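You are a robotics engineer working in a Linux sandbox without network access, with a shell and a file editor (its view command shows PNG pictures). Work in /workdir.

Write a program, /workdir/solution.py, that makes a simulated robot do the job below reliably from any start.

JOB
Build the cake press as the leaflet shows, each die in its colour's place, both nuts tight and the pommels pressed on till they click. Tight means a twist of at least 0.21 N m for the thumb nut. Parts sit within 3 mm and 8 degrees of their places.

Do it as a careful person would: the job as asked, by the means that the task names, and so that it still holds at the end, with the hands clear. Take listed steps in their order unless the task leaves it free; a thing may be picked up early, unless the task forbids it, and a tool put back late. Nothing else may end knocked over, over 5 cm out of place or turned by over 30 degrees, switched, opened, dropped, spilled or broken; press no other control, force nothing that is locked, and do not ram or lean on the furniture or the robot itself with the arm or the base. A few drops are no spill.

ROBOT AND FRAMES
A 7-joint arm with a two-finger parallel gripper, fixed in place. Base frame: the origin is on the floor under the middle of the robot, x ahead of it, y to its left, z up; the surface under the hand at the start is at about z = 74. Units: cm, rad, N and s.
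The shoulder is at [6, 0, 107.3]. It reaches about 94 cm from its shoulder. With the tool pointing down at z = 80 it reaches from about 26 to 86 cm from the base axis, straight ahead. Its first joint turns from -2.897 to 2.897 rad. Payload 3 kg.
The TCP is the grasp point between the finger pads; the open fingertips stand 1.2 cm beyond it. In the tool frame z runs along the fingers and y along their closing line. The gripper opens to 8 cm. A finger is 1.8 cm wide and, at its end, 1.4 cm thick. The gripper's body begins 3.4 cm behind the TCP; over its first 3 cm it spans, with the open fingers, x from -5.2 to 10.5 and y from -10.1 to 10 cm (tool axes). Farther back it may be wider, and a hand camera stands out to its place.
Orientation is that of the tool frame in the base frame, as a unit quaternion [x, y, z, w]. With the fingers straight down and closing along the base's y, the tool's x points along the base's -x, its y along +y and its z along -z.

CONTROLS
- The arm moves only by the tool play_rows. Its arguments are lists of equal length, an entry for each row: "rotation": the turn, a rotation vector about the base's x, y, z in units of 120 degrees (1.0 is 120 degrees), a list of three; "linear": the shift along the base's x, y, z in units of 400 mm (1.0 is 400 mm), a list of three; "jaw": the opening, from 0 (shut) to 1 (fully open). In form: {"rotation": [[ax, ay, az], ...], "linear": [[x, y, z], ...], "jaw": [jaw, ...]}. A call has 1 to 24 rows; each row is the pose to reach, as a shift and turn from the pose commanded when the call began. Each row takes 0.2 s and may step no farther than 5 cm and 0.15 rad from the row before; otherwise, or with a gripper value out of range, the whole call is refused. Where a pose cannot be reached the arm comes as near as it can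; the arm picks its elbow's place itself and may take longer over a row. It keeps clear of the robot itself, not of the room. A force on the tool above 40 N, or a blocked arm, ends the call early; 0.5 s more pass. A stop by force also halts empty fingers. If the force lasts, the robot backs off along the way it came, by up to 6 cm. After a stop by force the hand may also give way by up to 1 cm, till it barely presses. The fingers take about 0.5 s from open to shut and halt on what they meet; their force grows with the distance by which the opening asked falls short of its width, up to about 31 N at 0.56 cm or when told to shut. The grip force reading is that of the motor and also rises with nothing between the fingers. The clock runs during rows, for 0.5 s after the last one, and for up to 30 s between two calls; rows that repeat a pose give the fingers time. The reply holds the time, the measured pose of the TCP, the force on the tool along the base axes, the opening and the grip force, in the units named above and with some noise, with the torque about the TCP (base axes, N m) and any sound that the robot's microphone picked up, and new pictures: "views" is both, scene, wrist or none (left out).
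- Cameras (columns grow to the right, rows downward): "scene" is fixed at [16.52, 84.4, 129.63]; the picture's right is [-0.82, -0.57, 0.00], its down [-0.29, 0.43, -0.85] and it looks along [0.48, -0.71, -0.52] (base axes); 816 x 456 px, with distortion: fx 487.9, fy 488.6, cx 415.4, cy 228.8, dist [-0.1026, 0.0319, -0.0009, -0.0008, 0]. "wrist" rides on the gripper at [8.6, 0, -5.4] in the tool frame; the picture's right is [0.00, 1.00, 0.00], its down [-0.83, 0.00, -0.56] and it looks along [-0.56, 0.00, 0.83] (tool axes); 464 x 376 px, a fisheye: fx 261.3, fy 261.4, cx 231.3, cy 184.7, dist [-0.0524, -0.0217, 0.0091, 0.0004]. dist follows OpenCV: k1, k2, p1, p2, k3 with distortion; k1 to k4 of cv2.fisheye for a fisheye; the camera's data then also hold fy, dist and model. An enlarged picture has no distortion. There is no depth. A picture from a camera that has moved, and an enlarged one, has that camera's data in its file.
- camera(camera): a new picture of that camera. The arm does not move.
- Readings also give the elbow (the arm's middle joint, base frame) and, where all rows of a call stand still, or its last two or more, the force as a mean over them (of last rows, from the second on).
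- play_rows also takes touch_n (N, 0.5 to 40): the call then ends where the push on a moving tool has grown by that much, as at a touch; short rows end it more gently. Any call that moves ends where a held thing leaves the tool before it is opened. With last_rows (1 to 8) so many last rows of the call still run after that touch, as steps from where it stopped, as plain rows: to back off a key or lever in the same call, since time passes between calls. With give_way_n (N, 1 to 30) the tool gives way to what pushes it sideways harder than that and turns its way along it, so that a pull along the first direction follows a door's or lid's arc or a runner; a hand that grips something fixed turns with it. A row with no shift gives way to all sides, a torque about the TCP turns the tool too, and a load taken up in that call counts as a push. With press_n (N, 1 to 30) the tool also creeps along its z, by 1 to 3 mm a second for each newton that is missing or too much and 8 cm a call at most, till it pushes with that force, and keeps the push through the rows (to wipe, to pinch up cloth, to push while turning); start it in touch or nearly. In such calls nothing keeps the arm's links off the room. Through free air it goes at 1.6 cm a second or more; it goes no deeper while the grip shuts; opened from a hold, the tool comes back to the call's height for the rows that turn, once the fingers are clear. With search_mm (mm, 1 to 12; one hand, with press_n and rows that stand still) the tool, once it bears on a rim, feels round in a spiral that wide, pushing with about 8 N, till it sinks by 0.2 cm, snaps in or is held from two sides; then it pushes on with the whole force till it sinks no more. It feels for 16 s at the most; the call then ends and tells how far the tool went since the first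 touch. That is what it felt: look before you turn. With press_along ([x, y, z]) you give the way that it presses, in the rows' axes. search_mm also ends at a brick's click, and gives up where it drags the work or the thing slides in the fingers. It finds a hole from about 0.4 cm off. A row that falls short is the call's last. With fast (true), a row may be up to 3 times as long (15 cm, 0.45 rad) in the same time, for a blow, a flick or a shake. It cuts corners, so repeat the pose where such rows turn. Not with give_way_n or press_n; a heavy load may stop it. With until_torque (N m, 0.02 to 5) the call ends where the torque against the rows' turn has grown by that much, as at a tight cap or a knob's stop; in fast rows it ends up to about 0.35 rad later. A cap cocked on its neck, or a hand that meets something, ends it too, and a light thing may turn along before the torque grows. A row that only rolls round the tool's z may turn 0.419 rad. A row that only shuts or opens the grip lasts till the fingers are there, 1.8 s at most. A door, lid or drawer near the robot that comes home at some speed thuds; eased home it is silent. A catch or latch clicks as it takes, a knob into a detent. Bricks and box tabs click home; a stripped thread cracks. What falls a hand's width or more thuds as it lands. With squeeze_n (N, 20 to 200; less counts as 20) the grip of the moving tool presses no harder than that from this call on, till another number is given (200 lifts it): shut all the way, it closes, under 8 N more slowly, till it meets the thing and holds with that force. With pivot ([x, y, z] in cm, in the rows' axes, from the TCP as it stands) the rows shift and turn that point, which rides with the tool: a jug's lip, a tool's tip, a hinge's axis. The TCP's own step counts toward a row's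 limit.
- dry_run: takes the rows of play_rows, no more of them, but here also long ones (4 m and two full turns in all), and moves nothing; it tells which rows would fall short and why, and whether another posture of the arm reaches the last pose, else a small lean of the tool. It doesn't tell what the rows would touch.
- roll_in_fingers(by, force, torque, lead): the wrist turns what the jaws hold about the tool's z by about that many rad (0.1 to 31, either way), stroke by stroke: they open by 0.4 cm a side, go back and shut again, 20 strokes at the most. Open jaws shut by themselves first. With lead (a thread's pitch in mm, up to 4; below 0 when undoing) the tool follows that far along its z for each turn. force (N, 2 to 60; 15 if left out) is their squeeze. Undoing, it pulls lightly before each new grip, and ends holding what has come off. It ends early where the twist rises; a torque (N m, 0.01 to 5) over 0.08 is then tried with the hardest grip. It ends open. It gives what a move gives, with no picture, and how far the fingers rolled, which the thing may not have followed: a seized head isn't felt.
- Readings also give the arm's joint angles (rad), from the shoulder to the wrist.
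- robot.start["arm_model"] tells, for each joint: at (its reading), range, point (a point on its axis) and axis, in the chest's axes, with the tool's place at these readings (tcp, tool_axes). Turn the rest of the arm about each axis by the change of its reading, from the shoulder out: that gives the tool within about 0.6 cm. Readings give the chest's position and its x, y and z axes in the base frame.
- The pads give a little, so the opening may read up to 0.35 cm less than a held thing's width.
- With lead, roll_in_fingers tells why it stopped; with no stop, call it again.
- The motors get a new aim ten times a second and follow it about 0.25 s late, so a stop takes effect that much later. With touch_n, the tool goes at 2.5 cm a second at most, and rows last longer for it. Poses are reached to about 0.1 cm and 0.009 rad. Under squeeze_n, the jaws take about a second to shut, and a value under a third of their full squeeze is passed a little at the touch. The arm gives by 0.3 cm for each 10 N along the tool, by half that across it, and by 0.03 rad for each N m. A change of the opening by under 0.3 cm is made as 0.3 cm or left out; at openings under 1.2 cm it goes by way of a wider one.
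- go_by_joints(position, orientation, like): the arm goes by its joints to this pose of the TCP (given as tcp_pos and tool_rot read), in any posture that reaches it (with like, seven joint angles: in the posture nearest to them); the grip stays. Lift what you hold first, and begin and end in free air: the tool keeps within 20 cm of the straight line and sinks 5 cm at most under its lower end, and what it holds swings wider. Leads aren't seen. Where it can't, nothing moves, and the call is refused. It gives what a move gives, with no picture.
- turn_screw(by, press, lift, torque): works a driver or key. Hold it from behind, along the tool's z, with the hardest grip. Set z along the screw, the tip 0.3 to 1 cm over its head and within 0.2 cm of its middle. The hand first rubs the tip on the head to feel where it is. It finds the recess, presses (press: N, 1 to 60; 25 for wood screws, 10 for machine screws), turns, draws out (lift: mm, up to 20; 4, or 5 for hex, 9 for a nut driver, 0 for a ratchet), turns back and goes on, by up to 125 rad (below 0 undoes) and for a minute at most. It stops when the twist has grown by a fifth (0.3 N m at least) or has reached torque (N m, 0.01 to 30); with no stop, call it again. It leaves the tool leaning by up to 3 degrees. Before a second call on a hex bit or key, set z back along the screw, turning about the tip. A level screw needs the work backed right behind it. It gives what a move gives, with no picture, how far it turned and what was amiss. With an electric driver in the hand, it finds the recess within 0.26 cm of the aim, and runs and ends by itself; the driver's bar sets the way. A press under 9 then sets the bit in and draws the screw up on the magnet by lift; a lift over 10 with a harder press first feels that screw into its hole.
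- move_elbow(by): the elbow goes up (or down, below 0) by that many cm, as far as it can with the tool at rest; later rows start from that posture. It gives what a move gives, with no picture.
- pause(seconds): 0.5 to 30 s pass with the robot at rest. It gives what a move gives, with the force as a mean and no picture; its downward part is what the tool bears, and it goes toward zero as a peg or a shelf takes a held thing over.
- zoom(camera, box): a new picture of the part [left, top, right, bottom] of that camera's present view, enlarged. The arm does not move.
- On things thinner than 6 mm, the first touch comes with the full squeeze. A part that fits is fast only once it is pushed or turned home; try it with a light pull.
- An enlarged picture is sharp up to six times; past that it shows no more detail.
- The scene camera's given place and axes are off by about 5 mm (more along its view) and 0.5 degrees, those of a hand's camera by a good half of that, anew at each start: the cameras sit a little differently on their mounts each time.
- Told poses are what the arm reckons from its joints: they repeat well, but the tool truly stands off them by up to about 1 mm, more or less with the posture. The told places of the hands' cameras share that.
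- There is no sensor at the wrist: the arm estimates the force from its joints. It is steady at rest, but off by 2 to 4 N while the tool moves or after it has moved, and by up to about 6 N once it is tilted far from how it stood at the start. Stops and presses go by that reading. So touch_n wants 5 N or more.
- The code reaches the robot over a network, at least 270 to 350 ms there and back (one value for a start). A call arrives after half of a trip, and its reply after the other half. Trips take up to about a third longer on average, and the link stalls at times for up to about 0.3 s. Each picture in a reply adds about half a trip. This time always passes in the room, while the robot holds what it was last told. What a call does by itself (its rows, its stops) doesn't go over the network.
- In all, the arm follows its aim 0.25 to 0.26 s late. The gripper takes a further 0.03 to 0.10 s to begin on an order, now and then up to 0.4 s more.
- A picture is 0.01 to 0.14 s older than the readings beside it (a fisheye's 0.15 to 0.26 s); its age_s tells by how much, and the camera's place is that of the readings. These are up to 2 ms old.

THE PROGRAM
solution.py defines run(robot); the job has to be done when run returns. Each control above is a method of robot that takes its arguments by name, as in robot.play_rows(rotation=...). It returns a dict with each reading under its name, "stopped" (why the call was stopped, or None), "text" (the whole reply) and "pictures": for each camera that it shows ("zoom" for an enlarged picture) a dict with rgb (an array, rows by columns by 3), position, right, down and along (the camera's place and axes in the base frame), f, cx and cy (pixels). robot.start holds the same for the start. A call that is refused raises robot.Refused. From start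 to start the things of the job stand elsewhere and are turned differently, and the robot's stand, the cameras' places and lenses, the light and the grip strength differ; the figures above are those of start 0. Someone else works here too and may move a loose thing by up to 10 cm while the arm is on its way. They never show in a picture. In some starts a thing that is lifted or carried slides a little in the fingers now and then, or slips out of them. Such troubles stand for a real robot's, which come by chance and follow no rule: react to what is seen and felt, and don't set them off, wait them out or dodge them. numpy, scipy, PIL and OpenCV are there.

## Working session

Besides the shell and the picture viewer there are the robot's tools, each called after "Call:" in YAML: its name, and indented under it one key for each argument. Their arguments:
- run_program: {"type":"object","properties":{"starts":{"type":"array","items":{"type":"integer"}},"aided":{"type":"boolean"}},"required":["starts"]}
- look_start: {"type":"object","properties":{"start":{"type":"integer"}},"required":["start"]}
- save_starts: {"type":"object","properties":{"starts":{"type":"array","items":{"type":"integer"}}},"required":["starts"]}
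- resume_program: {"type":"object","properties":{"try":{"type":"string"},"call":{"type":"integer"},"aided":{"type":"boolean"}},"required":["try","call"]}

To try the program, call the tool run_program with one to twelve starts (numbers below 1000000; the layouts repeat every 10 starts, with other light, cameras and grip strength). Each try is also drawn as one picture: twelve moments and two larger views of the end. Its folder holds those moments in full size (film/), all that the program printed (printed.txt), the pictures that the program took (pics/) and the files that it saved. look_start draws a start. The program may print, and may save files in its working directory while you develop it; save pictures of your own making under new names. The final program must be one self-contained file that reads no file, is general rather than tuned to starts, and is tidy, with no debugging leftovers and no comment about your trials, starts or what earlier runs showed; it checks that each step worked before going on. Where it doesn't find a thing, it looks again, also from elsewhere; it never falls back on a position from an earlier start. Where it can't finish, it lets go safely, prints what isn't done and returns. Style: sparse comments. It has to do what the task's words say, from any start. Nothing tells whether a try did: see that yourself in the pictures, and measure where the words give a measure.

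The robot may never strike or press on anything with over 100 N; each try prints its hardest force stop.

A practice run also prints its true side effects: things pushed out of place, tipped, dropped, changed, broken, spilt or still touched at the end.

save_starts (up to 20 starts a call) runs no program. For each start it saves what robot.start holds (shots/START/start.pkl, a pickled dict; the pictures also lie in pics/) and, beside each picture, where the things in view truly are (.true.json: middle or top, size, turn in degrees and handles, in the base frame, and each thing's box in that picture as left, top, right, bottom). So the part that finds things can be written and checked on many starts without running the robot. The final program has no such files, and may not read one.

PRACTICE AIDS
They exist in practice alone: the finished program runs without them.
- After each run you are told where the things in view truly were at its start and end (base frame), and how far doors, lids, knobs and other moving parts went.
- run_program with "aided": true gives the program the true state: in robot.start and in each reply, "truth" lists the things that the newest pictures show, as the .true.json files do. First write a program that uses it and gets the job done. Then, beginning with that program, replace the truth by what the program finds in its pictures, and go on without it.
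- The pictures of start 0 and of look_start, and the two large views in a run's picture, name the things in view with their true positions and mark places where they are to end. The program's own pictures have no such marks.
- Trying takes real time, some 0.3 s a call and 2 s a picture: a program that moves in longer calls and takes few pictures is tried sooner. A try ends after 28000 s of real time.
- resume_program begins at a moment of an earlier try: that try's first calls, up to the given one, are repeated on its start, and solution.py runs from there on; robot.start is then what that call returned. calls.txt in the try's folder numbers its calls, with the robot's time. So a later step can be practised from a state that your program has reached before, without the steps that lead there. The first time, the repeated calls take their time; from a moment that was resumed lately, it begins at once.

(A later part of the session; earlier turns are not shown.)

```bash
cd /workdir; cat src/g_room.py src/h_eye.py
```

```text
def hand_boxes(opening):
    """Fingers, body, cable box, camera, its stalk and wrist, as (low, high) corners in the tool frame."""
    w = opening / 2
    fingers = [box for side in (1, -1) for box in (((-0.9, side * w, -0.6), (0.9, side * (w + 1.4), 1.2)),
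                                                   ((-1.1, side * w, -3.4), (1.1, side * (w + 2.5), -0.6)))]
    return np.sort(fingers + [((-2.1, -10.3, -10.3), (2.1, 10.3, -3.3)), ((-5.3, -1.7, -10), (-2, 1.7, -4.2)),
                              ((7, -1.3, -10), (10.9, 1.3, -4.3)), ((2, -1.3, -10), (7.5, 1.3, -6)),
                              ((-5, -5, -28), (5, 5, -10))], axis=1)


@dataclass(eq=False)
class Thing:
    kind: Kind
    pose: Pose
    fitted: bool = False
    stray: bool = False   # it may have fallen or been knocked, so it may lie any way up
    support: float = 1.0
    perched: bool = False  # it lies on other things

    @property
    def middle(self):
        return self.pose.out(self.kind.height / 2 * Z)

    @property
    def fallen(self):
        return self.pose.tilt > 0.3

    def outline(self):
        """Points all over it that the hand must keep off, in its own frame."""
        kind = self.kind
        if not kind.length:
            return kind.shape.rings()
        if kind is REST:
            battens = grid((X, 0.7, 0.7), (Y, 3.3, 0.55)) + kind.height * Z
            return np.vstack([battens - 11.25 * X, battens + 11.25 * X, grid((X, 10, 1), (Y, 0.8, 0.8)) + 0.3 * Z])
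        top = grid((X, kind.length / 2, kind.length / 30), (Y, kind.width / 2, kind.width / 6)) + kind.height * Z
        if kind is STAND:
            pegs = grid((X, PITCH, PITCH)) + PEG.height * Z
            return np.vstack([top, pegs, POST.rings() + SPAN * X, POST.rings() - SPAN * X])
        return np.vstack([top, top - kind.height * Z])

    def points(self):
        return self.pose.out(self.outline())

    def covers(self, points, margin):
        kind = self.kind
        if kind.length:
            local = np.abs(self.pose.into(points))
            return (local[..., 0] < kind.length / 2 + margin) & (local[..., 1] < kind.width / 2 + margin)
        reach = max(kind.shape.radius, kind.height / 2 * np.sin(self.pose.tilt))
        return np.linalg.norm((points - self.middle)[..., :2], axis=-1) < reach + margin


class Room:
    """What stands where: the parts, and whatever else hides the table's wood."""
    CELL = 0.5

    def __init__(self, arm, table):
        self.arm, self.table, self.things = arm, table, []
        reach = np.arange(-110, 110, self.CELL)
        self.cells = np.dstack([*np.meshgrid(reach, reach), np.zeros((len(reach),) * 2)]) + level(arm.shoulder, 0)
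        self.seen, self.wood = np.zeros((2, *self.cells.shape[:2]), bool)
        self.clutter, self.strangeness = np.zeros((0, 3)), lambda points: 0.0

    def learn(self, ground):
        self.seen |= ground.at(self.cells + self.table * Z, ground.inside) > 0.5
        self.wood |= ground.at(self.cells + self.table * Z, ground.wood) > 0.5
        self.strangeness = ground.strangeness(self.things)
        known = np.any([self.under(thing) for thing in self.things], 0)
        depth = ndimage.distance_transform_edt(self.seen & ~self.wood & ~known) * self.CELL
        depth = np.where(depth > 0.6, ndimage.maximum_filter(depth, 3), 0)
        depth[np.linalg.norm(self.cells - level(self.arm.shoulder, 0), axis=2) < 40] = 0
        cells, depth = self.cells[::3, ::3], ndimage.maximum_filter(depth, 2)[::3, ::3]
        self.clutter = (cells + (self.table + np.minimum(2.5 * depth, 26))[..., None] * Z)[depth > 0]

    def under(self, thing):
        return thing.covers(self.cells + self.table * Z, 1.5)

    def enter(self, thing):
        if thing and not any(np.linalg.norm(thing.middle - other.middle) < 1.5 for other in self.things):
            self.things.append(thing)

    def strike(self, thing):
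        self.things = [other for other in self.things if other is not thing]
        self.wood |= self.under(thing)

    def loose(self, kind):
        return [thing for thing in self.things if thing.kind is kind and not thing.fitted]

    def lacks(self, kind):
        return sum(thing.kind is kind for thing in self.things) < kind.count

    def wooden(self, points, mask=None):
        cells = np.rint((points - self.cells[0, 0]) / self.CELL).astype(int).clip(0, len(self.cells) - 1)
        return (self.wood if mask is None else mask)[cells[..., 1], cells[..., 0]]

    def familiar(self, points):
        """Whether points lie within reach, and on a wide stretch of wood or on a known thing."""
        mask = ndimage.binary_opening(np.any([self.wood, *map(self.under, self.things)], 0), iterations=2)
        return self.wooden(points, mask) & (np.linalg.norm((points - self.arm.shoulder)[..., :2], axis=-1) < 95)

    def perches(self, eye, place):
        """Where the line of sight to a place passes over the tops of things."""
        spots = {}
        for thing in self.things:
            top = thing.pose.p[2] + thing.kind.height
            spot = level(place + (eye - place) * (top - self.table) / (eye[2] - self.table - 1.3), top)
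            if thing.kind is not PLUNGERS and thing.covers(spot, 2):
                spots[round((top - self.table) / 1.5)] = spot
        return list(spots.values())

    def sight_gap(self, eye, place):
        """By how much the line of sight to a place on the table clears the press."""
        points = self.obstacles([t for t in self.things if not t.fitted and t.kind is not STAND], False) - place
        way = unit(eye - place)
        return np.linalg.norm(np.cross(points[points[:, 2] > 3], way), axis=1).min()

    def open_table(self):
        """A function that tells how far points lie from all things and from the rim of the wood."""
        rim = self.cells[ndimage.binary_dilation(self.wood) & ~self.wood]
        tree = cKDTree(np.vstack([rim, self.obstacles()])[:, :2])
        return lambda points: (tree.query(points[:, :2])[0] * self.wooden(points)).min()

    def obstacles(self, but=(), unknown=True):
        return np.vstack([self.clutter[:None if unknown else 0]] + [t.points() for t in self.things if t not in but])

    @contextmanager
    def imagining(self, added, removed=()):
        things, self.things = self.things, [t for t in self.things if t not in removed] + added
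        yield
        self.things = things

    def clearance(self, pose, boxes, points):
        """Distance from the hand, with all that lies behind it, and from the forearm to the points."""
        local = pose.into(points)
        local = local[(np.abs(local[:, :2]) < 24).all(1) & (local[:, 2] > -30)]
        outside = np.maximum(np.maximum(boxes[:, :1] - local, local - boxes[:, 1:]), 0)
        outside[..., 2] = np.maximum(local[:, 2] - boxes[:, 1:, 2], 0)
        forearm, ends, thick = self.arm.limbs(pose)
        away = points[points[:, 2] > ends[:, 2].min() - thick - 4] - ends[:, None]
        away -= np.clip(away @ forearm, -25, 0)[..., None] * forearm
        return min(np.linalg.norm(outside, axis=2).min(initial=20),
                   np.linalg.norm(away, axis=2).min(initial=40) - thick)

    def best(self, choices, boxes, but=(), margin=0.15, spare=0.0):
        """Of (pose, cost) choices, the one in reach that leaves the hand most room; None if none is safe."""
        known, unknown, scored = self.obstacles(but, False), self.clutter, []
        hull = corners(boxes)
        for pose, cost in choices:
            lowest = pose.out(hull)[:, 2].min()
            if lowest > self.table + 0.08 and self.arm.reaches(pose, spare):
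                room = self.clearance(pose, boxes, known[known[:, 2] > lowest - 0.03])
                if room > margin:
                    doubt = np.clip(self.clearance(pose, boxes, unknown), 0, 3)
                    scored.append((2 * np.sqrt(min(room, 1.8)) + np.sqrt(doubt) - cost, pose))
        return max(scored, key=lambda s: s[0])[1] if scored else None

    def lifted(self, pose, boxes, points, margin, floor=0.0):
        """The pose, raised until the boxes are margin from the points and floor above the table."""
        pose = pose.moved(max(self.table + floor - pose.out(corners(boxes))[:, 2].min(), 0) * Z)
        points = points[np.linalg.norm((points - pose.p)[:, :2], axis=1) < 45]
        while pose.p[2] < self.table + 36 and self.clearance(pose, boxes, points) < margin:
            pose = pose.moved(Z)
        return pose

    def route(self, stops, boxes, points, margin, floor):
        """Poses from above the first stop to above the last that pass over everything."""
        stops, stances = [self.arm.stance(stop) for stop in stops], []
        for a, b in zip(stops, stops[1:]):
            change = np.abs(b - a) * [1, max(a[0], b[0]), 0, 14, 20, 20]
            stances += list(np.linspace(a, b, int(np.linalg.norm(change) / 2) + 1, endpoint=False))
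        stances = np.array(stances + stops[-1:])
        for stance in stances:
            stance[2] = self.lifted(self.arm.posed(stance), boxes, points, margin, floor).p[2]
        heights, order = ndimage.maximum_filter1d(stances[:, 2], 3), np.arange(len(stances))
        stances[:, 2] = (heights - 1.5 * np.abs(order - order[:, None])).max(1)
        return [self.arm.posed(stance) for stance in stances]


class Eye:
    """The wrist camera."""
    WIDE = (110, 8, 354, 252)

    def __init__(self, arm):
        self.arm, picture = arm, arm.robot.start['pictures']['wrist']
        self.lens = np.array([[picture['f'], 0, picture['cx']], [0, picture['fy'], picture['cy']], [0, 0, 1]])
        self.distortion, self.size = np.array(picture['dist'], float), np.array(np.shape(picture['rgb'])[1::-1])
        told = self.told(picture)
        self.axes = arm.pose.R.T @ told.R
        self.mount = Pose(told.into(picture['position']))

    def told(self, picture):
        """The camera's told axes, set at the TCP."""
        axes = Rotation.from_matrix(np.array([picture['right'], picture['down'], picture['along']]).T)
        return Pose(self.arm.pose.p, axes.as_matrix())

    @property
    def in_tool(self):
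        return Pose(np.zeros(3), self.axes) @ self.mount

    def look(self, points=None):
        """An enlarged picture of the points, or a wide one."""
        hand, box = self.arm.pose, self.WIDE
        if points is not None:
            rays = (hand @ self.in_tool).into(points)
            rays[:, 2] = np.maximum(rays[:, 2], 0.3 * np.linalg.norm(rays, axis=1))
            uv = cv2.fisheye.projectPoints(rays[None], np.zeros(3), np.zeros(3), self.lens, self.distortion)[0][0]
            low, high = (np.clip(corner, 4, self.size - 4) for corner in (uv.min(0), uv.max(0)))
            half = np.clip((high - low).max() / 2, 36, 150)
            middle = np.clip((low + high) / 2, half, self.size - half)
            box = (*(middle - half), *(middle + half))
        picture = self.arm.ask('zoom', camera='wrist', box=[float(side) for side in box])['pictures']['zoom']
        boxes = hand_boxes(self.arm.opening)[:6] + [[-0.08], [0.08]]
        eye = self.in_tool.p

        def hidden(places):
            rays = hand.into(places) - eye
            cuts = (boxes[:, :, None] - eye) / np.where(np.abs(rays) < 1e-9, 1e-9, rays)
            enter, leave = cuts.min(1).max(-1), cuts.max(1).min(-1)
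            return ((enter < np.minimum(leave, 1)) & (leave > 0)).any(0)

        return View(picture, self.told(picture) @ self.mount, hidden)

    def calibrate(self, sights, base):
        """Finds the camera's mount and the base's pose from (view, base as fitted in it) pairs."""
        cuts = []
        for view, pose in sights:
            points, normals = view.edges(BASE, pose)
            offsets, weights = view.offsets(points, normals, 2)
            good = (weights > 0.4) & (np.abs(offsets) < view.pixel(points))
            planes = normals[good] @ view.pose.R
            marks = view.pose.into(points + normals * offsets[:, None])[good]
            cuts.append((view.pose, pose.into(points[good]), planes, (planes * marks).sum(1)))

        def poses(x):
            return Pose(x[:3], turn(x[3:6] / 20)), base.moved([x[6], x[7], 0], x[8] / 20 * Z)

        def misses(x):
            error, pose = poses(x)
            return np.concatenate([((camera @ error).into(pose.out(points)) * planes).sum(1) - depths
                                   for camera, points, planes, depths in cuts] + [0.05 * x])

        result = least_squares(misses, np.zeros(9), loss='soft_l1', f_scale=0.03)
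        error, pose = poses(result.x)
        self.mount = self.mount @ error
        return pose, float(np.median(np.abs(result.fun)))
```

```bash
cd /workdir; cat src/i_bench.py
```

```text
class Bench:
    """Gets about over the table and finds things on it."""

    def __init__(self, robot):
        self.arm = Arm(robot)
        self.eye = Eye(self.arm)
        self.room = Room(self.arm, 74.0)
        self.base = self.held = None
        self.surveyed = False

    def boxes(self):
        load = [(self.held.points().min(0), self.held.points().max(0))] if self.held else []
        return np.array([*hand_boxes(max(self.arm.opening, self.arm.jaw)), *load])

    def travel(self, goal, via=()):
        """Goes over everything to the goal; what is left of the way down near things is felt."""
        limits = self.boxes(), self.room.obstacles(), 2.0, 5.0 if self.held else 11.3
        near = self.room.lifted(goal, *limits)
        self.arm.go(*self.room.route([self.arm.aim, *via, goal], *limits), near, step=3.0 if self.held else 4.5)
        if near.p[2] > goal.p[2] + 0.01:
            self.arm.creep(goal)

    def all_round(self, point):
        """Choices of the hand's turn at a point, the middling ones first."""
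        return [(self.arm.at(point, twist), 0.1 * abs(twist - 0.3) + 0.2 * (twist > 2.9))
                for twist in np.radians(np.arange(-100, 191, 5))]

    def wide_view(self, pose):
        self.travel(pose)
        self.arm.raise_elbow()
        return Ground(self.eye.look(), self.room.table)

    def overview(self, radius, bearing):
        """A wide picture from high up, with the camera at this radius."""
        pose = self.arm.at(level(self.arm.shoulder + radius * heading(bearing), 0), lean=np.radians(-10))
        return self.wide_view(pose.moved(level(pose.p, self.room.table + 45) - pose.out(self.eye.in_tool.p)))

    def look_over(self, place):
        """A wide picture of the table round a place, from a side on which the press does not hide it."""
        arm, room, place, hands = self.arm, self.room, level(place, self.room.table), []
        for twist in (0, np.pi / 2, -np.pi / 2, np.pi):
            spot = place + 9 * arm.at(place, twist).R[:, 0]
            radius = np.clip(apart(spot, arm.shoulder), 30, 72)
            spot = level(arm.shoulder + radius * heading(arm.bearing(spot)), room.table + 27)
            hands.append(room.lifted(arm.at(spot, twist), self.boxes(), room.obstacles(), 3))
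        return self.wide_view(max(hands, key=lambda hand: min(room.sight_gap(hand.out(self.eye.in_tool.p), place), 2.5)))

    def tour(self, shift=0.0):
        """The places from which overviews show the whole table."""
        middle = self.arm.bearing(self.base.pose.p) + shift
        return [(radius, middle + np.radians(angle))
                for radius, angles in ((27, (-50, 0, 50)), (58, (56, 28, 0, -28, -56))) for angle in angles]

    def find_base(self):
        start, best = np.clip(self.arm.bearing(self.arm.pose.p), -0.9, 0.9) * 0.6, (0.0, None)
        self.arm.go(self.arm.pose.moved(max(self.room.table + 38 - self.arm.pose.p[2], 0) * Z))
        for radius, step in itertools.product((50, 30), (0, -1, 1, -2, 2, -3, 3)):
            ground = self.overview(radius, start + 0.5 * step * (1 if start > 0 else -1))
            best = max(best, ground.slab(STAND), key=lambda found: found[0])
            if best[0] > 0.75:
                break
        if best[0] < 0.5:
            raise Trouble('the base was not found')
        self.base = Thing(STAND, best[1])
        self.room.things = [self.base]

    def see_base(self, shape, pose, reach, spin):
        view = self.eye.look(Thing(STAND, pose).points())
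        return view, *search(view, shape, pose.spun(spin, 0.012), [1, 1, 0.5, 0.01, 0.01, 0.03],
                             [(X, reach), (Y, reach)], 0.15)

    def gauge(self):
        """Finds the base, feels how high it is, and calibrates the camera on it."""
        self.find_base()
        arm, base = self.arm, self.base
        self.travel(arm.at(base.pose.p - 4 * heading(arm.bearing(base.pose.p)) + 32 * Z))
        sights = [self.see_base(BASE, base.pose.moved(0, spin * Z), 1.5, 0.048) for spin in (0, np.pi)]
        view, pose, support = max(sights, key=lambda sight: sight[2])
        if support < 0.4:
            raise Trouble('the base does not look as the leaflet shows it')
        margins = view.sample(view.rgb, pose.out([grid((X, 3, 1)) + y * Y for y in (-3.8, 3.8)]))
        base.pose = Pose(pose.p, turn((pose.yaw + np.pi * np.argmax(margins.mean(1) @ [1, 0, -1])) * Z))
        base.pose.p[2] = self.feel(base.pose.out([0, 2.5, 0]))
        self.room.table = base.pose.p[2] - BASE_THICK
        sights = []
        for twist, along, height in ((-90, 0, 19), (-45, 6, 28), (0, -9, 19), (0, 9, 19), (0, 0, 32),
                                     (45, -6, 28), (90, 0, 19), (135, 6, 24), (180, -6, 19)):
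            goal = arm.at(base.pose.out([along, 0, height]), np.radians(twist))
            goal = goal.moved(3 * goal.R[:, 0])
            if arm.reaches(goal, 1):
                self.travel(goal)
                view, pose, support = self.see_base(BASE, base.pose, 0.9, 0.012)
                sights += [(view, pose)] * (support > 0.45)
        if len(sights) < 5:
            raise Trouble('the camera could not be calibrated')
        base.pose, miss = self.eye.calibrate(sights, base.pose)
        note('calibrated', len(sights), miss, self.eye.in_tool.p, np.degrees(turn_of(self.eye.mount.R)), base.pose.p, np.degrees(base.pose.yaw))

    def feel(self, point):
        """Touches a level face with the shut fingertips and returns its height."""
        arm = self.arm
        goal = self.room.best(self.all_round(point + 1.4 * Z), hand_boxes(0))
        if not goal:
            raise Trouble('the base is out of reach')
        arm.grip(0)
        self.travel(goal.moved(1.4 * Z))
        touched = arm.follow([goal.moved(-2.3 * Z)], 0.08, touch_n=5)
        height = arm.pose.p[2] - 1.2
        note('feel', touched, arm.pose.p, arm.reading['wrist_force'], point)
        arm.go(goal.moved(4 * Z))
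        arm.jaw = 8.0
        if not touched:
            raise Trouble('the base was not felt where it was seen')
        return height

    def measure_base(self, pose, reach, spin):
        """The base's pose near a guess, from a picture of each of its sides; None if it is not there."""
        height, views = pose.p[2], []
        for twist, leeway in ((0, (reach, spin)), (np.pi, (0.45, 0.012))):
            goal = self.arm.at(pose.p + 26 * Z, twist)
            self.travel(goal.moved(3 * goal.R[:, 0]))
            view, pose, _ = self.see_base(BASE_RIM, pose, *leeway)
            pose = Pose(level(pose.p, height), turn(pose.yaw * Z))
            views.append(view)
        pose, support = fit(views, BASE_RIM, pose, [1, 1, 0, 0, 0, 0.03])
        note('base support', support)
        return pose if support > 0.45 else None

    def follow_base(self):
        """Finds the base anew, in case it has been shifted with what is on it."""
        arm, old = self.arm, self.base.pose
        pose = self.measure_base(old, 0.45, 0.012)
        if not pose:
            _, guess = self.overview(apart(old.p, arm.shoulder) - 4, arm.bearing(old.p)).slab(STAND)
            if guess and apart(guess.p, old.p) < 15:
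                spin = wrap(guess.yaw - old.yaw, np.pi)
                pose = self.measure_base(old.moved(level(guess.p - old.p, 0), spin * Z), 1.8, 0.06)
        if not pose:
            raise Trouble('the base was not found again')
        note('base again', pose.p - old.p, np.degrees(pose.yaw - old.yaw))
        if np.greater(pose.gap(old), (0.08, 0.006)).any():
            for thing in self.room.things:
                if thing.fitted or thing is self.base:
                    thing.pose = pose @ old.inverse() @ thing.pose

    def inspect(self, kinds, place, least=0.45):
        """Looks closely at a place on the table and returns the part that is there, or None.
        At first all parts stand upright; one that turns up later may lie any way up, and on other things."""
        stray = self.surveyed
        reach = max(1.5, kinds[0].height / 3) if stray else 0.9
        extent = np.vstack([ball(place + k.height / 2 * Z, 0.9 + k.shape.radius) for k in kinds]
                           + [ball(place + k.height * Z, 1.4) for k in kinds]
                           + [ball(place + Z, reach + max(k.shape.radius, k.height / 2)) for k in kinds if stray])
        view, fits = self.eye.look(extent), []
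        for spot in [place, *self.room.perches(view.pose.p, place)] if stray else [place]:
            perched = spot is not place
            if perched and max(thing.support for _, thing in fits) > 0.8:
                break
            for kind in kinds:
                for tilt in (*kind.rests, *(20, 160) * perched) if stray else (0,):
                    count = int(14 * max(kind.shape.radius, kind.height / 2)) + 6 if tilt % 180 else 1
                    poses = [kind.resting(spot, turn(2 * np.pi * i / count * Z) @ turn(np.radians(tilt) * Y))
                             for i in range(count)]
                    spread = LOOSE if perched else [1, 1, 0.08, 0, 0, 0.2 * (count > 1)]
                    pose, support = search(view, kind.shape, poses, spread, [(X, reach), (Y, reach)], reach / 9)
                    doubt = 0.55 if perched else 1 if self.base.covers(pose.p, -0.5) else 0.45
                    evidence = (support - doubt) * len(view.edges(kind.shape, pose)[0])
                    fits.append((evidence, Thing(kind, pose, stray=stray, support=support, perched=perched)))
        note('inspect', place, [(t.kind.name, round(np.degrees(t.pose.tilt)), round(t.support, 2), round(e), *['^', t.pose.p] * t.perched) for e, t in sorted(fits, key=lambda f: -f[0])[:3]])
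        evidence, thing = max(fits, key=lambda f: f[0])
        return thing if thing.support > max(least, 0.65 * thing.perched) and evidence > 15 else None

    def sight(self, thing, reach):
        """Fits a loose part anew in a close picture."""
        kind, pose, axes = thing.kind, thing.pose, [(X, reach), (Y, reach)]
        view = self.eye.look(np.vstack([thing.points() + shift for shift in ball(0 * Z, reach + 0.3)]))
        if not kind.length:
            lying = 0.3 < pose.tilt < 2.9
            spread = LOOSE if thing.perched else [1, 1, 0.02 if thing.fallen else 0.1, 0, 0, 0.2 * lying]
            return search(view, kind.shape, pose.spun(0.3 * lying, 0.1), spread, axes, 0.07)
        spread = [1, 1, 0.3, 0.1 * thing.perched, 0.05 * thing.perched, 0.04]
        found = search(view, kind.shape, pose.spun(0.048, 0.012), spread, axes, 0.12, pose.R)
        if found[1] < 0.8:
            # After a fall it may lie higher or lower, with an end or a side on something.
            ray = (view.pose.p - pose.p) / (view.pose.p - pose.p)[2]
            poses = [pose.moved(rise * ray, spin) for rise in (-1.2, -0.6, 0, 0.7, 1.5, 2.5, 3.5, 5, 6.5)
                     for spin in grid((pose.R[:, 0], 0.25, 0.25), (pose.R[:, 1], 0.06 + max(rise, 0) / 20, 0.06),
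                                      (Z, 0.06, 0.03))]
            other = search(view, kind.shape, poses, LOOSE, axes, 0.26, pose.R)
            if other[1] > found[1] + 0.03:
                found, thing.perched = other, True
        return found

    def take_stock(self, ground):
        """Brings the room up to date with a wide picture."""
        room, sightings, tried = self.room, ground.rounds(), []
        for kind in filter(room.lacks, (PLATE, BAR)):
            score, pose = ground.slab(kind)
            thing = Thing(kind, pose, support=float(score > 0.72))
            if self.surveyed and score > 0.4:
                thing.pose, thing.support = self.sight(thing, 1.3)
                note('slab', kind.name, score, thing.support, thing.pose, thing.perched)
            room.things += [thing] * (thing.support > 0.6)
        for thing in [t for t in room.things if self.surveyed and t.kind in ROUND and not t.fitted and not t.stray]:
            there = any(kind is thing.kind and apart(place, thing.pose.p) < 1 for _, kind, place in sightings)
            if not there and ground.view.shows(thing.points(), 12).all():
                room.strike(thing)
                room.enter(self.inspect([thing.kind], thing.pose.p))
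        for score, _, place in sightings:
            if score < 0.52 or any(t.covers(place, 0.3) for t in room.things) or any(apart(place, p) < 2 for p in tried):
                continue
            tried.append(place)
            kinds = list(dict.fromkeys(k for s, k, p in sightings if apart(p, place) < 1.2 and s > score - 0.15))
            if not self.surveyed or room.wooden(place):
                room.enter(self.inspect(kinds, place))
            elif any(map(room.lacks, kinds)):
                room.enter(self.inspect(kinds, place, 0.7))
        for kind in filter(room.lacks, ROUND if self.surveyed else ()):
            for place in self.suspects(ground, kind):
                if room.lacks(kind):
                    room.enter(self.inspect([kind], place, 0.55))
        room.learn(ground)

    def suspects(self, ground, kind):
        """Places in a wide picture where a missing part may lie, the ones nearest to its middle first."""
        room, eye, places = self.room, ground.view.pose.p, []
        circles = [place for rise in (1.2, 2.4) for score, _, place in ground.rounds([kind], rise)
                   if score > 0.5 and room.familiar(place) and room.perches(eye, place)]
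        known = [ground.foot(ground.drawn(t.pose.out(kind.face[1] * Z)), kind.face[1]) for t in room.things if t.kind is kind]
        for place in ground.patches(kind, room.familiar(ground.points), room.things) + circles:
            places += [place] * all(apart(place, other) > 1.2 for other in places + known)
        return sorted(places, key=lambda place: apart(place, ground.middle))[:8]

    def survey(self):
        """Looks over the whole table, a second time if a part is lacking, and keeps the best finds of each kind."""
        room = self.room
        for shift in (0, 0.25):
            for stop in self.tour(shift) if any(map(room.lacks, (*ROUND, PLATE, BAR))) else ():
                self.take_stock(self.overview(*stop))
        for kind in ROUND:
            for thing in sorted(room.loose(kind), key=lambda t: -t.support)[kind.count:]:
                note('pruned', kind.name, thing.pose.p, thing.support)
                room.things.remove(thing)
        self.surveyed = True
```

```bash
cd /workdir; cat src/j_handle.py
```

```text
class Handler(Bench):
    """Picks parts up, stands them upright and sets them down."""
    # How far the hand can lean next to the table, with its camera or with its cable box downward.
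    LEANS = {1: np.radians(29), -1: np.radians(49)}

    def __init__(self, robot):
        super().__init__(robot)
        self.kept_clear = []

    def refind(self, thing):
        """Looks over the place where a part was last seen, and returns it as it lies now."""
        room, place = self.room, level(thing.middle, self.room.table)
        ground = self.look_over(place)
        if thing.kind.length or thing.stray:
            room.strike(thing)
        if thing.stray:
            room.enter(self.inspect([thing.kind], ground.foot(ground.drawn(thing.middle), 1.3)))
        self.take_stock(ground)
        if not room.loose(thing.kind):
            raise Trouble(f'the {thing.kind.name} is no longer where it was seen')
        return min(room.loose(thing.kind), key=lambda t: apart(t.middle, place))

    def hunt(self, kind):
        """Looks over the table, the nearest places first, until a loose part of this kind shows."""
        arm = self.arm
        here = arm.pose.out(self.eye.in_tool.p) - arm.shoulder
        for stop in sorted(self.tour() + self.tour(0.25), key=lambda s: apart((s[0] + 10) * heading(s[1]), here)):
            self.take_stock(self.overview(*stop))
            if self.room.loose(kind):
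                return
        raise Trouble(f'no {kind.name} was found')

    def gape(self, kind):
        return kind.width + {PLUNGERS: 3.2, TUBES: 2.0}.get(kind, 1.5)

    # Each of these gives sets of (pose, cost) choices, the better sets first.

    def grasps(self, thing):
        """Choices that hold a part in line with the fingers."""
        if thing.kind.length:
            return self.grasps_across(thing)
        return self.fallen_grasps(thing) if thing.fallen else self.grasps_round(thing.pose.p, thing.kind.tips)

    def grasps_across(self, thing):
        arm, tips = self.arm, thing.kind.tips
        outward = heading(arm.bearing(thing.pose.p) - np.pi / 2)
        for rise, along, lean in itertools.product((0, 0.3), (0, 3.9, -3.9), (0, 0.06, -0.06)):
            hands = [(thing.pose @ Pose(along * X + (tips + 1.2 + rise) * Z, turn(spin * Z) @ DOWN))
                     .moved(0, lean * outward) for spin in (0, np.pi)]
            yield [(hand, 0.1 * abs(arm.stance(hand)[3] - 0.3)) for hand in hands]

    def grasps_round(self, foot, tips):
        upright = self.all_round(foot + (tips + 1.2) * Z)
        yield upright
        for short, lean in itertools.product((0, 0.5), (0.14, 0.26, 0.38, 0.48, 0.65)):
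            point = foot + max(tips + 0.9, 0.2 + 1.2 * np.cos(lean) + 0.9 * np.sin(lean)) * Z
            yield [(Pose(point - side * short * hand.R[:, 0], hand.R @ turn(side * lean * Y)), cost - side * 0.7 * lean)
                   for hand, cost in upright for side in (1, -1)]

    def fallen_grasps(self, thing):
        """Choices that lean toward the part's top end, so that the hand can turn it upright."""
        tilt, axis, choices = thing.pose.tilt, thing.pose.R[:, 2], []
        waist = thing.pose.out(thing.kind.waist * Z)
        bearings = np.radians(np.arange(0, 360, 15)) if tilt > 2.9 else [np.arctan2(axis[1], axis[0])]
        for bearing, (side, most) in itertools.product(bearings, self.LEANS.items()):
            wanted = most * min(tilt / sum(self.LEANS.values()), 1)
            for lean in np.linspace(0, wanted, 7):
                R = turn((bearing + np.pi * (side > 0)) * Z) @ DOWN @ turn(-side * lean * Y)
                height = max(waist[2], self.room.table + 0.15 + 1.2 * np.cos(lean) + 0.9 * np.sin(lean))
                choices.append((Pose(level(waist, height), R), 12 * (wanted - lean)))
        yield choices

    def rough_grasps(self, thing):
        """Choices that take a fallen part askew or endways; a plunger by its stem or by the rim of its foot."""
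        kind, axis, floor = thing.kind, thing.pose.R[:, 2], thing.points()[:, 2].min()
        holds = [(kind.height / 2, max(thing.middle[2] - floor - 1.2, 0.35))] * 2
        holds = ((4.0, 0.35), (0.45, 3.0)) if kind is PLUNGERS else holds
        for sets in zip(*(self.grasps_round(level(thing.pose.out(at * Z), floor), tips) for at, tips in holds)):
            yield [(hand, cost + abs(self.skew(thing, hand))) for endways, choices in enumerate(sets)
                   for hand, cost in choices if (abs(hand.R[:, 1] @ axis) > 0.7) == endways]

    def pinches(self, thing):
        """Choices that catch a far part with the corners of the pads, shorter and shorter of its middle."""
        kind, outward = thing.kind, heading(self.arm.bearing(thing.middle))
        height = thing.middle[2] - self.room.table if thing.fallen else max(kind.face[1], kind.tips + 0.9) - 0.3
        for short in np.arange(-1.2, 0.25 * kind.width, 0.1):
            corner = level(thing.middle, self.room.table + max(height, 1.4)) - short * outward
            yield [(self.arm.at(corner, np.pi, lean) @ Pose(-0.9 * X - 1.2 * Z), lean) for lean in (0.65, 0.71, 0.77)]

    def skew(self, thing, hand):
        """By how much the shutting fingers will turn a fallen part."""
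        x, y, _ = thing.pose.R[:, 2]
        return wrap(hand.yaw - np.arctan2(y, x), np.pi / 2) * (np.hypot(x, y) > 0.3)

    def grasp_for(self, thing, way=None, margin=0.15):
        room, boxes = self.room, hand_boxes(self.gape(thing.kind))
        bulk = corners(boxes[4:7])
        for spare in (0,) if way == self.pinches else (0.4, 0):
            for choices in (way or self.grasps)(thing):
                choices = [(hand, cost + 0.5 * room.strangeness(hand.out(bulk))) for hand, cost in choices]
                grasp = room.best(choices, boxes, [thing], margin, spare)
                if grasp:
                    return grasp
        return None

    def retreat(self, thing, hand):
        """How far the hand has to draw back for the fingertips to be clear of a part."""
        if hand.R[2, 2] > -0.9 or thing.fallen:
            return 3.0
        return thing.kind.height - thing.kind.tips

    def grasp(self, thing, way=None):
        """Shuts the fingers on a part; returns the hand's pose."""
        arm, kind = self.arm, thing.kind
        arm.jaw = self.gape(kind)
        for rise, reach in ((9, 1.3), (1.2, 0.5)) if kind.length else ((1.2, 0.9),):
            grasp = self.grasp_for(thing, way)
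            if not grasp:
                arm.shunned.clear()
                raise Trouble(f'the hand cannot get at the {kind.name}')
            back = Pose(-(self.retreat(thing, grasp) + rise) * Z)
            with arm.trying(grasp):
                self.travel(grasp @ back)
            pose, support = self.sight(thing, reach)
            note('sight', kind.name, support, pose.p - thing.pose.p, np.degrees(turn_of(pose.R @ thing.pose.R.T)), np.degrees(arm.stance(grasp)[3:]))
            if support < 0.5:
                thing.stray = not kind.length
                raise Trouble(f'the {kind.name} is no longer where it was seen')
            moved = pose @ thing.pose.inverse() @ grasp
            grasp, thing.pose = Pose(moved.p, grasp.R if way else moved.R), pose
        with arm.trying(grasp):
            arm.go(grasp @ back, step=1)
            arm.creep(grasp)
        arm.grip(0)
        note('grip', arm.opening, arm.reading['grasp_force'])
        return grasp

    def draw_near(self, thing):
        """Slides a part that is too far out to be lifted toward the robot."""
        arm, grasp = self.arm, self.grasp(thing, self.pinches)
        shift, thing.stray = -3.5 * heading(arm.bearing(grasp.p)), True
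        arm.go(grasp.moved(shift + 0.2 * Z), step=0.3)
        note('drawn', arm.opening, arm.pose.p)
        thing.pose = thing.pose.moved(shift * (arm.opening > 0.4))
        arm.grip(self.gape(thing.kind))
        arm.creep(arm.aim @ Pose(-3.5 * Z))

    def lift(self, thing, inside, caught):
        arm, room, kind = self.arm, self.room, thing.kind
        if not caught:
            thing.stray = not kind.length
            arm.grip(self.gape(kind))
            raise Trouble(f'the grasp missed the {kind.name}')
        self.held, arm.loaded = Thing(kind, inside, stray=thing.stray), True
        room.strike(thing)
        if kind is PLATE and room.lacks(REST) and abs(thing.pose.p[2] - room.table - REST.height) < 0.3:
            room.things.append(Thing(REST, thing.pose.moved(-REST.height * Z)))
        arm.creep(arm.aim.moved(1.5 * Z))

    def pick(self, thing):
        arm, kind = self.arm, thing.kind
        self.grasp(thing)
        inside = arm.pose.inverse() @ thing.pose
        self.lift(thing, inside.moved(-inside.out(kind.waist * Z)[1] * Y), -0.4 < arm.opening - kind.width < 0.2)
        self.check_hold()

    def move_out(self, thing):
        """Takes a fallen part anyhow, and lays it where the hand can take it well."""
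        hand = self.grasp(thing, self.rough_grasps)
        inside = hand.moved(0, -self.skew(thing, hand) * Z).inverse() @ thing.pose
        self.lift(thing, inside, self.arm.opening > 0.4)
        return self.park([((hand @ inside).R,) * 2])

    def check_hold(self, strict=True, also=()):
        """Measures how the part sits in the fingers; returns the picture, which also shows the given points."""
        held, kind, hand = self.held, self.held.kind, self.arm.pose
        points, (x, y, z) = held.points(), hand.R.T
        view = self.eye.look(np.vstack([*(hand.out(points + shift) for shift in ball(0 * Z, 0.5)), *also]))
        spread = [0.3, 0.1, 0.3, 0.01, 0.06, 0.02 * bool(kind.length)]
        pose, support = search(view, kind.shape, [hand @ held.pose], spread, [(x, 0.5), (z, 0.5)], 0.06, hand.R)
        if support < 0.65:
            poses = [tipped @ held.pose for tipped in hand.spun(0.5, 0.04 if kind.length else 0.1, y)]
            slid = search(view, kind.shape, poses, spread, [(x, 1.5), (z, 1.5)], 0.1, hand.R)
            pose, support = slid if slid[1] > support + 0.08 else (pose, support)
        inside = hand.inverse() @ pose
        note('hold', kind.name, support, inside.p, inside.p - held.pose.p, np.degrees(turn_of(inside.R @ held.pose.R.T)), self.arm.opening)
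        if support > 0.4 and self.arm.opening > kind.width - 0.5:
            held.pose = inside
        elif strict:
            raise Trouble(f'the {kind.name} does not sit right in the fingers')
        return view

    def holds_well(self):
        """Whether the part stands in line with the fingers and about where they took it."""
        pose, kind = self.held.pose, self.held.kind
        x, _, z = pose.into(0 * Z)
        return pose.R[2, 2] < -0.998 and abs(x) < 0.8 and -0.3 < z - kind.tips - 1.2 < 0.6

    def holding(self, pose):
        """The hand's pose that puts the held part at this pose."""
        return pose @ self.held.pose.inverse()

    def let_go(self, fitted):
        arm, held = self.arm, self.held
        thing = Thing(held.kind, arm.pose @ held.pose, fitted)
        self.held, arm.loaded = None, False
        self.room.things.append(thing)
        arm.grip(min(arm.opening + 1.2, 8))
        arm.creep(arm.aim @ Pose(-(self.retreat(thing, arm.aim) + 0.8) * Z))
        return thing

    def ways_down(self):
        """The held part's turn as it can be set down, and as it will then come to rest; the most upright first."""
        held, kind, hand = self.held, self.held.kind, self.arm.pose
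        upright = turn(np.arctan2(-hand.R[0, 1], hand.R[1, 1]) * Z) @ DOWN
        hull, ways = corners(hand_boxes(self.arm.opening)), []
        for lean in np.radians(np.arange(-75, 75.1, 0.5)):
            pose = kind.resting(0 * Z, upright @ turn(lean * Y) @ held.pose.R)
            rest = min(np.radians(kind.rests), key=lambda tilt: abs(tilt - pose.tilt))
            if abs(pose.tilt - rest) < 0.28 and self.holding(pose).out(hull)[:, 2].min() > 0.1:
                side = unit(np.cross(Z, pose.R[:, 2]))
                ways.append((rest, abs(pose.tilt - rest), pose.R, turn((rest - pose.tilt) * side) @ pose.R))
        ways.sort(key=lambda way: way[:2])
        return [way[2:] for _, same in itertools.groupby(ways, lambda way: way[0]) for way in list(same)[:36:9]]

    def place_for(self, R, settled):
        """A free place for the held part, turned by R, from which the hand can take it well in its turn."""
        arm, room, kind = self.arm, self.room, self.held.kind
        here, free, choices = level((arm.pose @ self.held.pose).p, room.table), room.open_table(), []
        outline = self.held.outline()[::3] @ R.T if kind.length else np.zeros((1, 3))
        plain = self.holding(Pose(here, R)).R[2, 2] < -0.99 and settled[2, 2] > 0.99
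        spins = (0, -0.2, 0.2, -0.5, 0.5) if kind.length else (0,) if plain else np.arange(-5, 7) * np.pi / 6
        for place in here + grid((X, 45, 1.5), (Y, 45, 1.5)):
            for spin in spins if 33 < apart(place, arm.shoulder) < 75 else ():
                spun = turn((arm.bearing(place) - arm.bearing(here) + spin) * Z)
                gap = free(place + outline @ spun.T) - (0 if kind.length else kind.shape.radius)
                if gap > 1.5:
                    choices.append((0.1 * apart(place, here) + abs(spin) / 2 - min(gap, 5 if plain else 11), place, spun))
        choices = sorted(choices, key=lambda choice: choice[0])
        boxes = hand_boxes(self.gape(kind))
        with room.imagining(self.press_before(kind)):
            for margin in (1.5, 0.3):
                usable = ((place, spun) for _, place, spun in choices[:2000]
                          if room.best([(self.holding(kind.resting(place, spun @ R)), 0)], boxes, (), margin, 2 * margin))
                for place, spun in itertools.islice(usable, 80):
                    thing = Thing(kind, kind.resting(place, spun @ settled))
                    if (room.best([choice for choice in next(self.grasps(thing)) if choice[1] < 1], boxes, (), margin)
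                            and all(room.clearance(g, hand_boxes(8), thing.points()) > 1 for g in self.kept_clear)):
                        return kind.resting(place, spun @ R), thing
        return None

    def press_before(self, kind):
        return []

    def park(self, ways=None):
        """Sets the held part down on a free place, as nearly upright as the hand can turn it."""
        arm, room = self.arm, self.room
        found = next(filter(None, (self.place_for(*way) for way in ways or self.ways_down())), None)
        if not found:
            raise Trouble(f'there is no free place for the {self.held.kind.name}')
        pose, settled = found
        settled.stray = not settled.kind.length and (self.held.stray or pose.tilt > 0.1)
        hand = self.holding(pose)
        note('park', pose.p, np.degrees(pose.tilt), np.degrees(settled.pose.tilt), np.degrees(arm.stance(hand)[3:]))
        with arm.trying(hand):
            self.travel(hand.moved(1.5 * Z))
        self.check_hold(strict=False)
        arm.follow([hand.moved(-2.4 * Z)], 0.16, touch_n=5)
        note('set down', (arm.pose @ self.held.pose).p - pose.p, arm.reading['stopped'], arm.reading['joint angles'])
        thing = self.let_go(False)
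        thing.pose, thing.stray = settled.pose.moved(level(thing.pose.p - pose.p, 0)), settled.stray
        return thing

    def clear_way(self, thing):
        """Moves aside the loose parts that keep the hand from a part, and returns that as it lies now."""
        room, thing = self.room, self.refind(thing)
        if not self.grasp_for(thing):
            others = [t for t in room.things if t is not thing and not t.fitted and t.kind not in (STAND, REST)]
            with room.imagining([], others):
                self.kept_clear = list(filter(None, [self.grasp_for(thing)]))
            for grasp, other in itertools.product(self.kept_clear, others):
                if room.clearance(grasp, hand_boxes(self.gape(thing.kind)), other.points()) < 0.4 and self.grasp_for(other):
                    note('clear way', other.kind.name, other.pose.p)
                    self.take(other)
                    self.park()
            self.kept_clear, thing = [], self.refind(thing)
        return thing

    def take(self, thing):
        thing = self.clear_way(thing)
        if not self.grasp_for(thing) and not thing.kind.length:
            if thing.fallen and self.grasp_for(thing, self.rough_grasps):
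                thing = self.move_out(thing)
            elif apart(thing.middle, self.arm.shoulder) > 82:
                self.draw_near(thing)
            thing = self.clear_way(thing)
        self.pick(thing)

    def fetch(self, kind):
        """Ends with a part of this kind held well."""
        for _ in range(6):
            if not self.room.loose(kind):
                self.hunt(kind)
            self.take(min(self.room.loose(kind), key=lambda t: (
                not self.grasp_for(t), t.fallen, apart(t.middle, self.base.pose.p))))
            if self.holds_well():
                return
            self.park()
        raise Trouble(f'the {kind.name} could not be stood upright')
```

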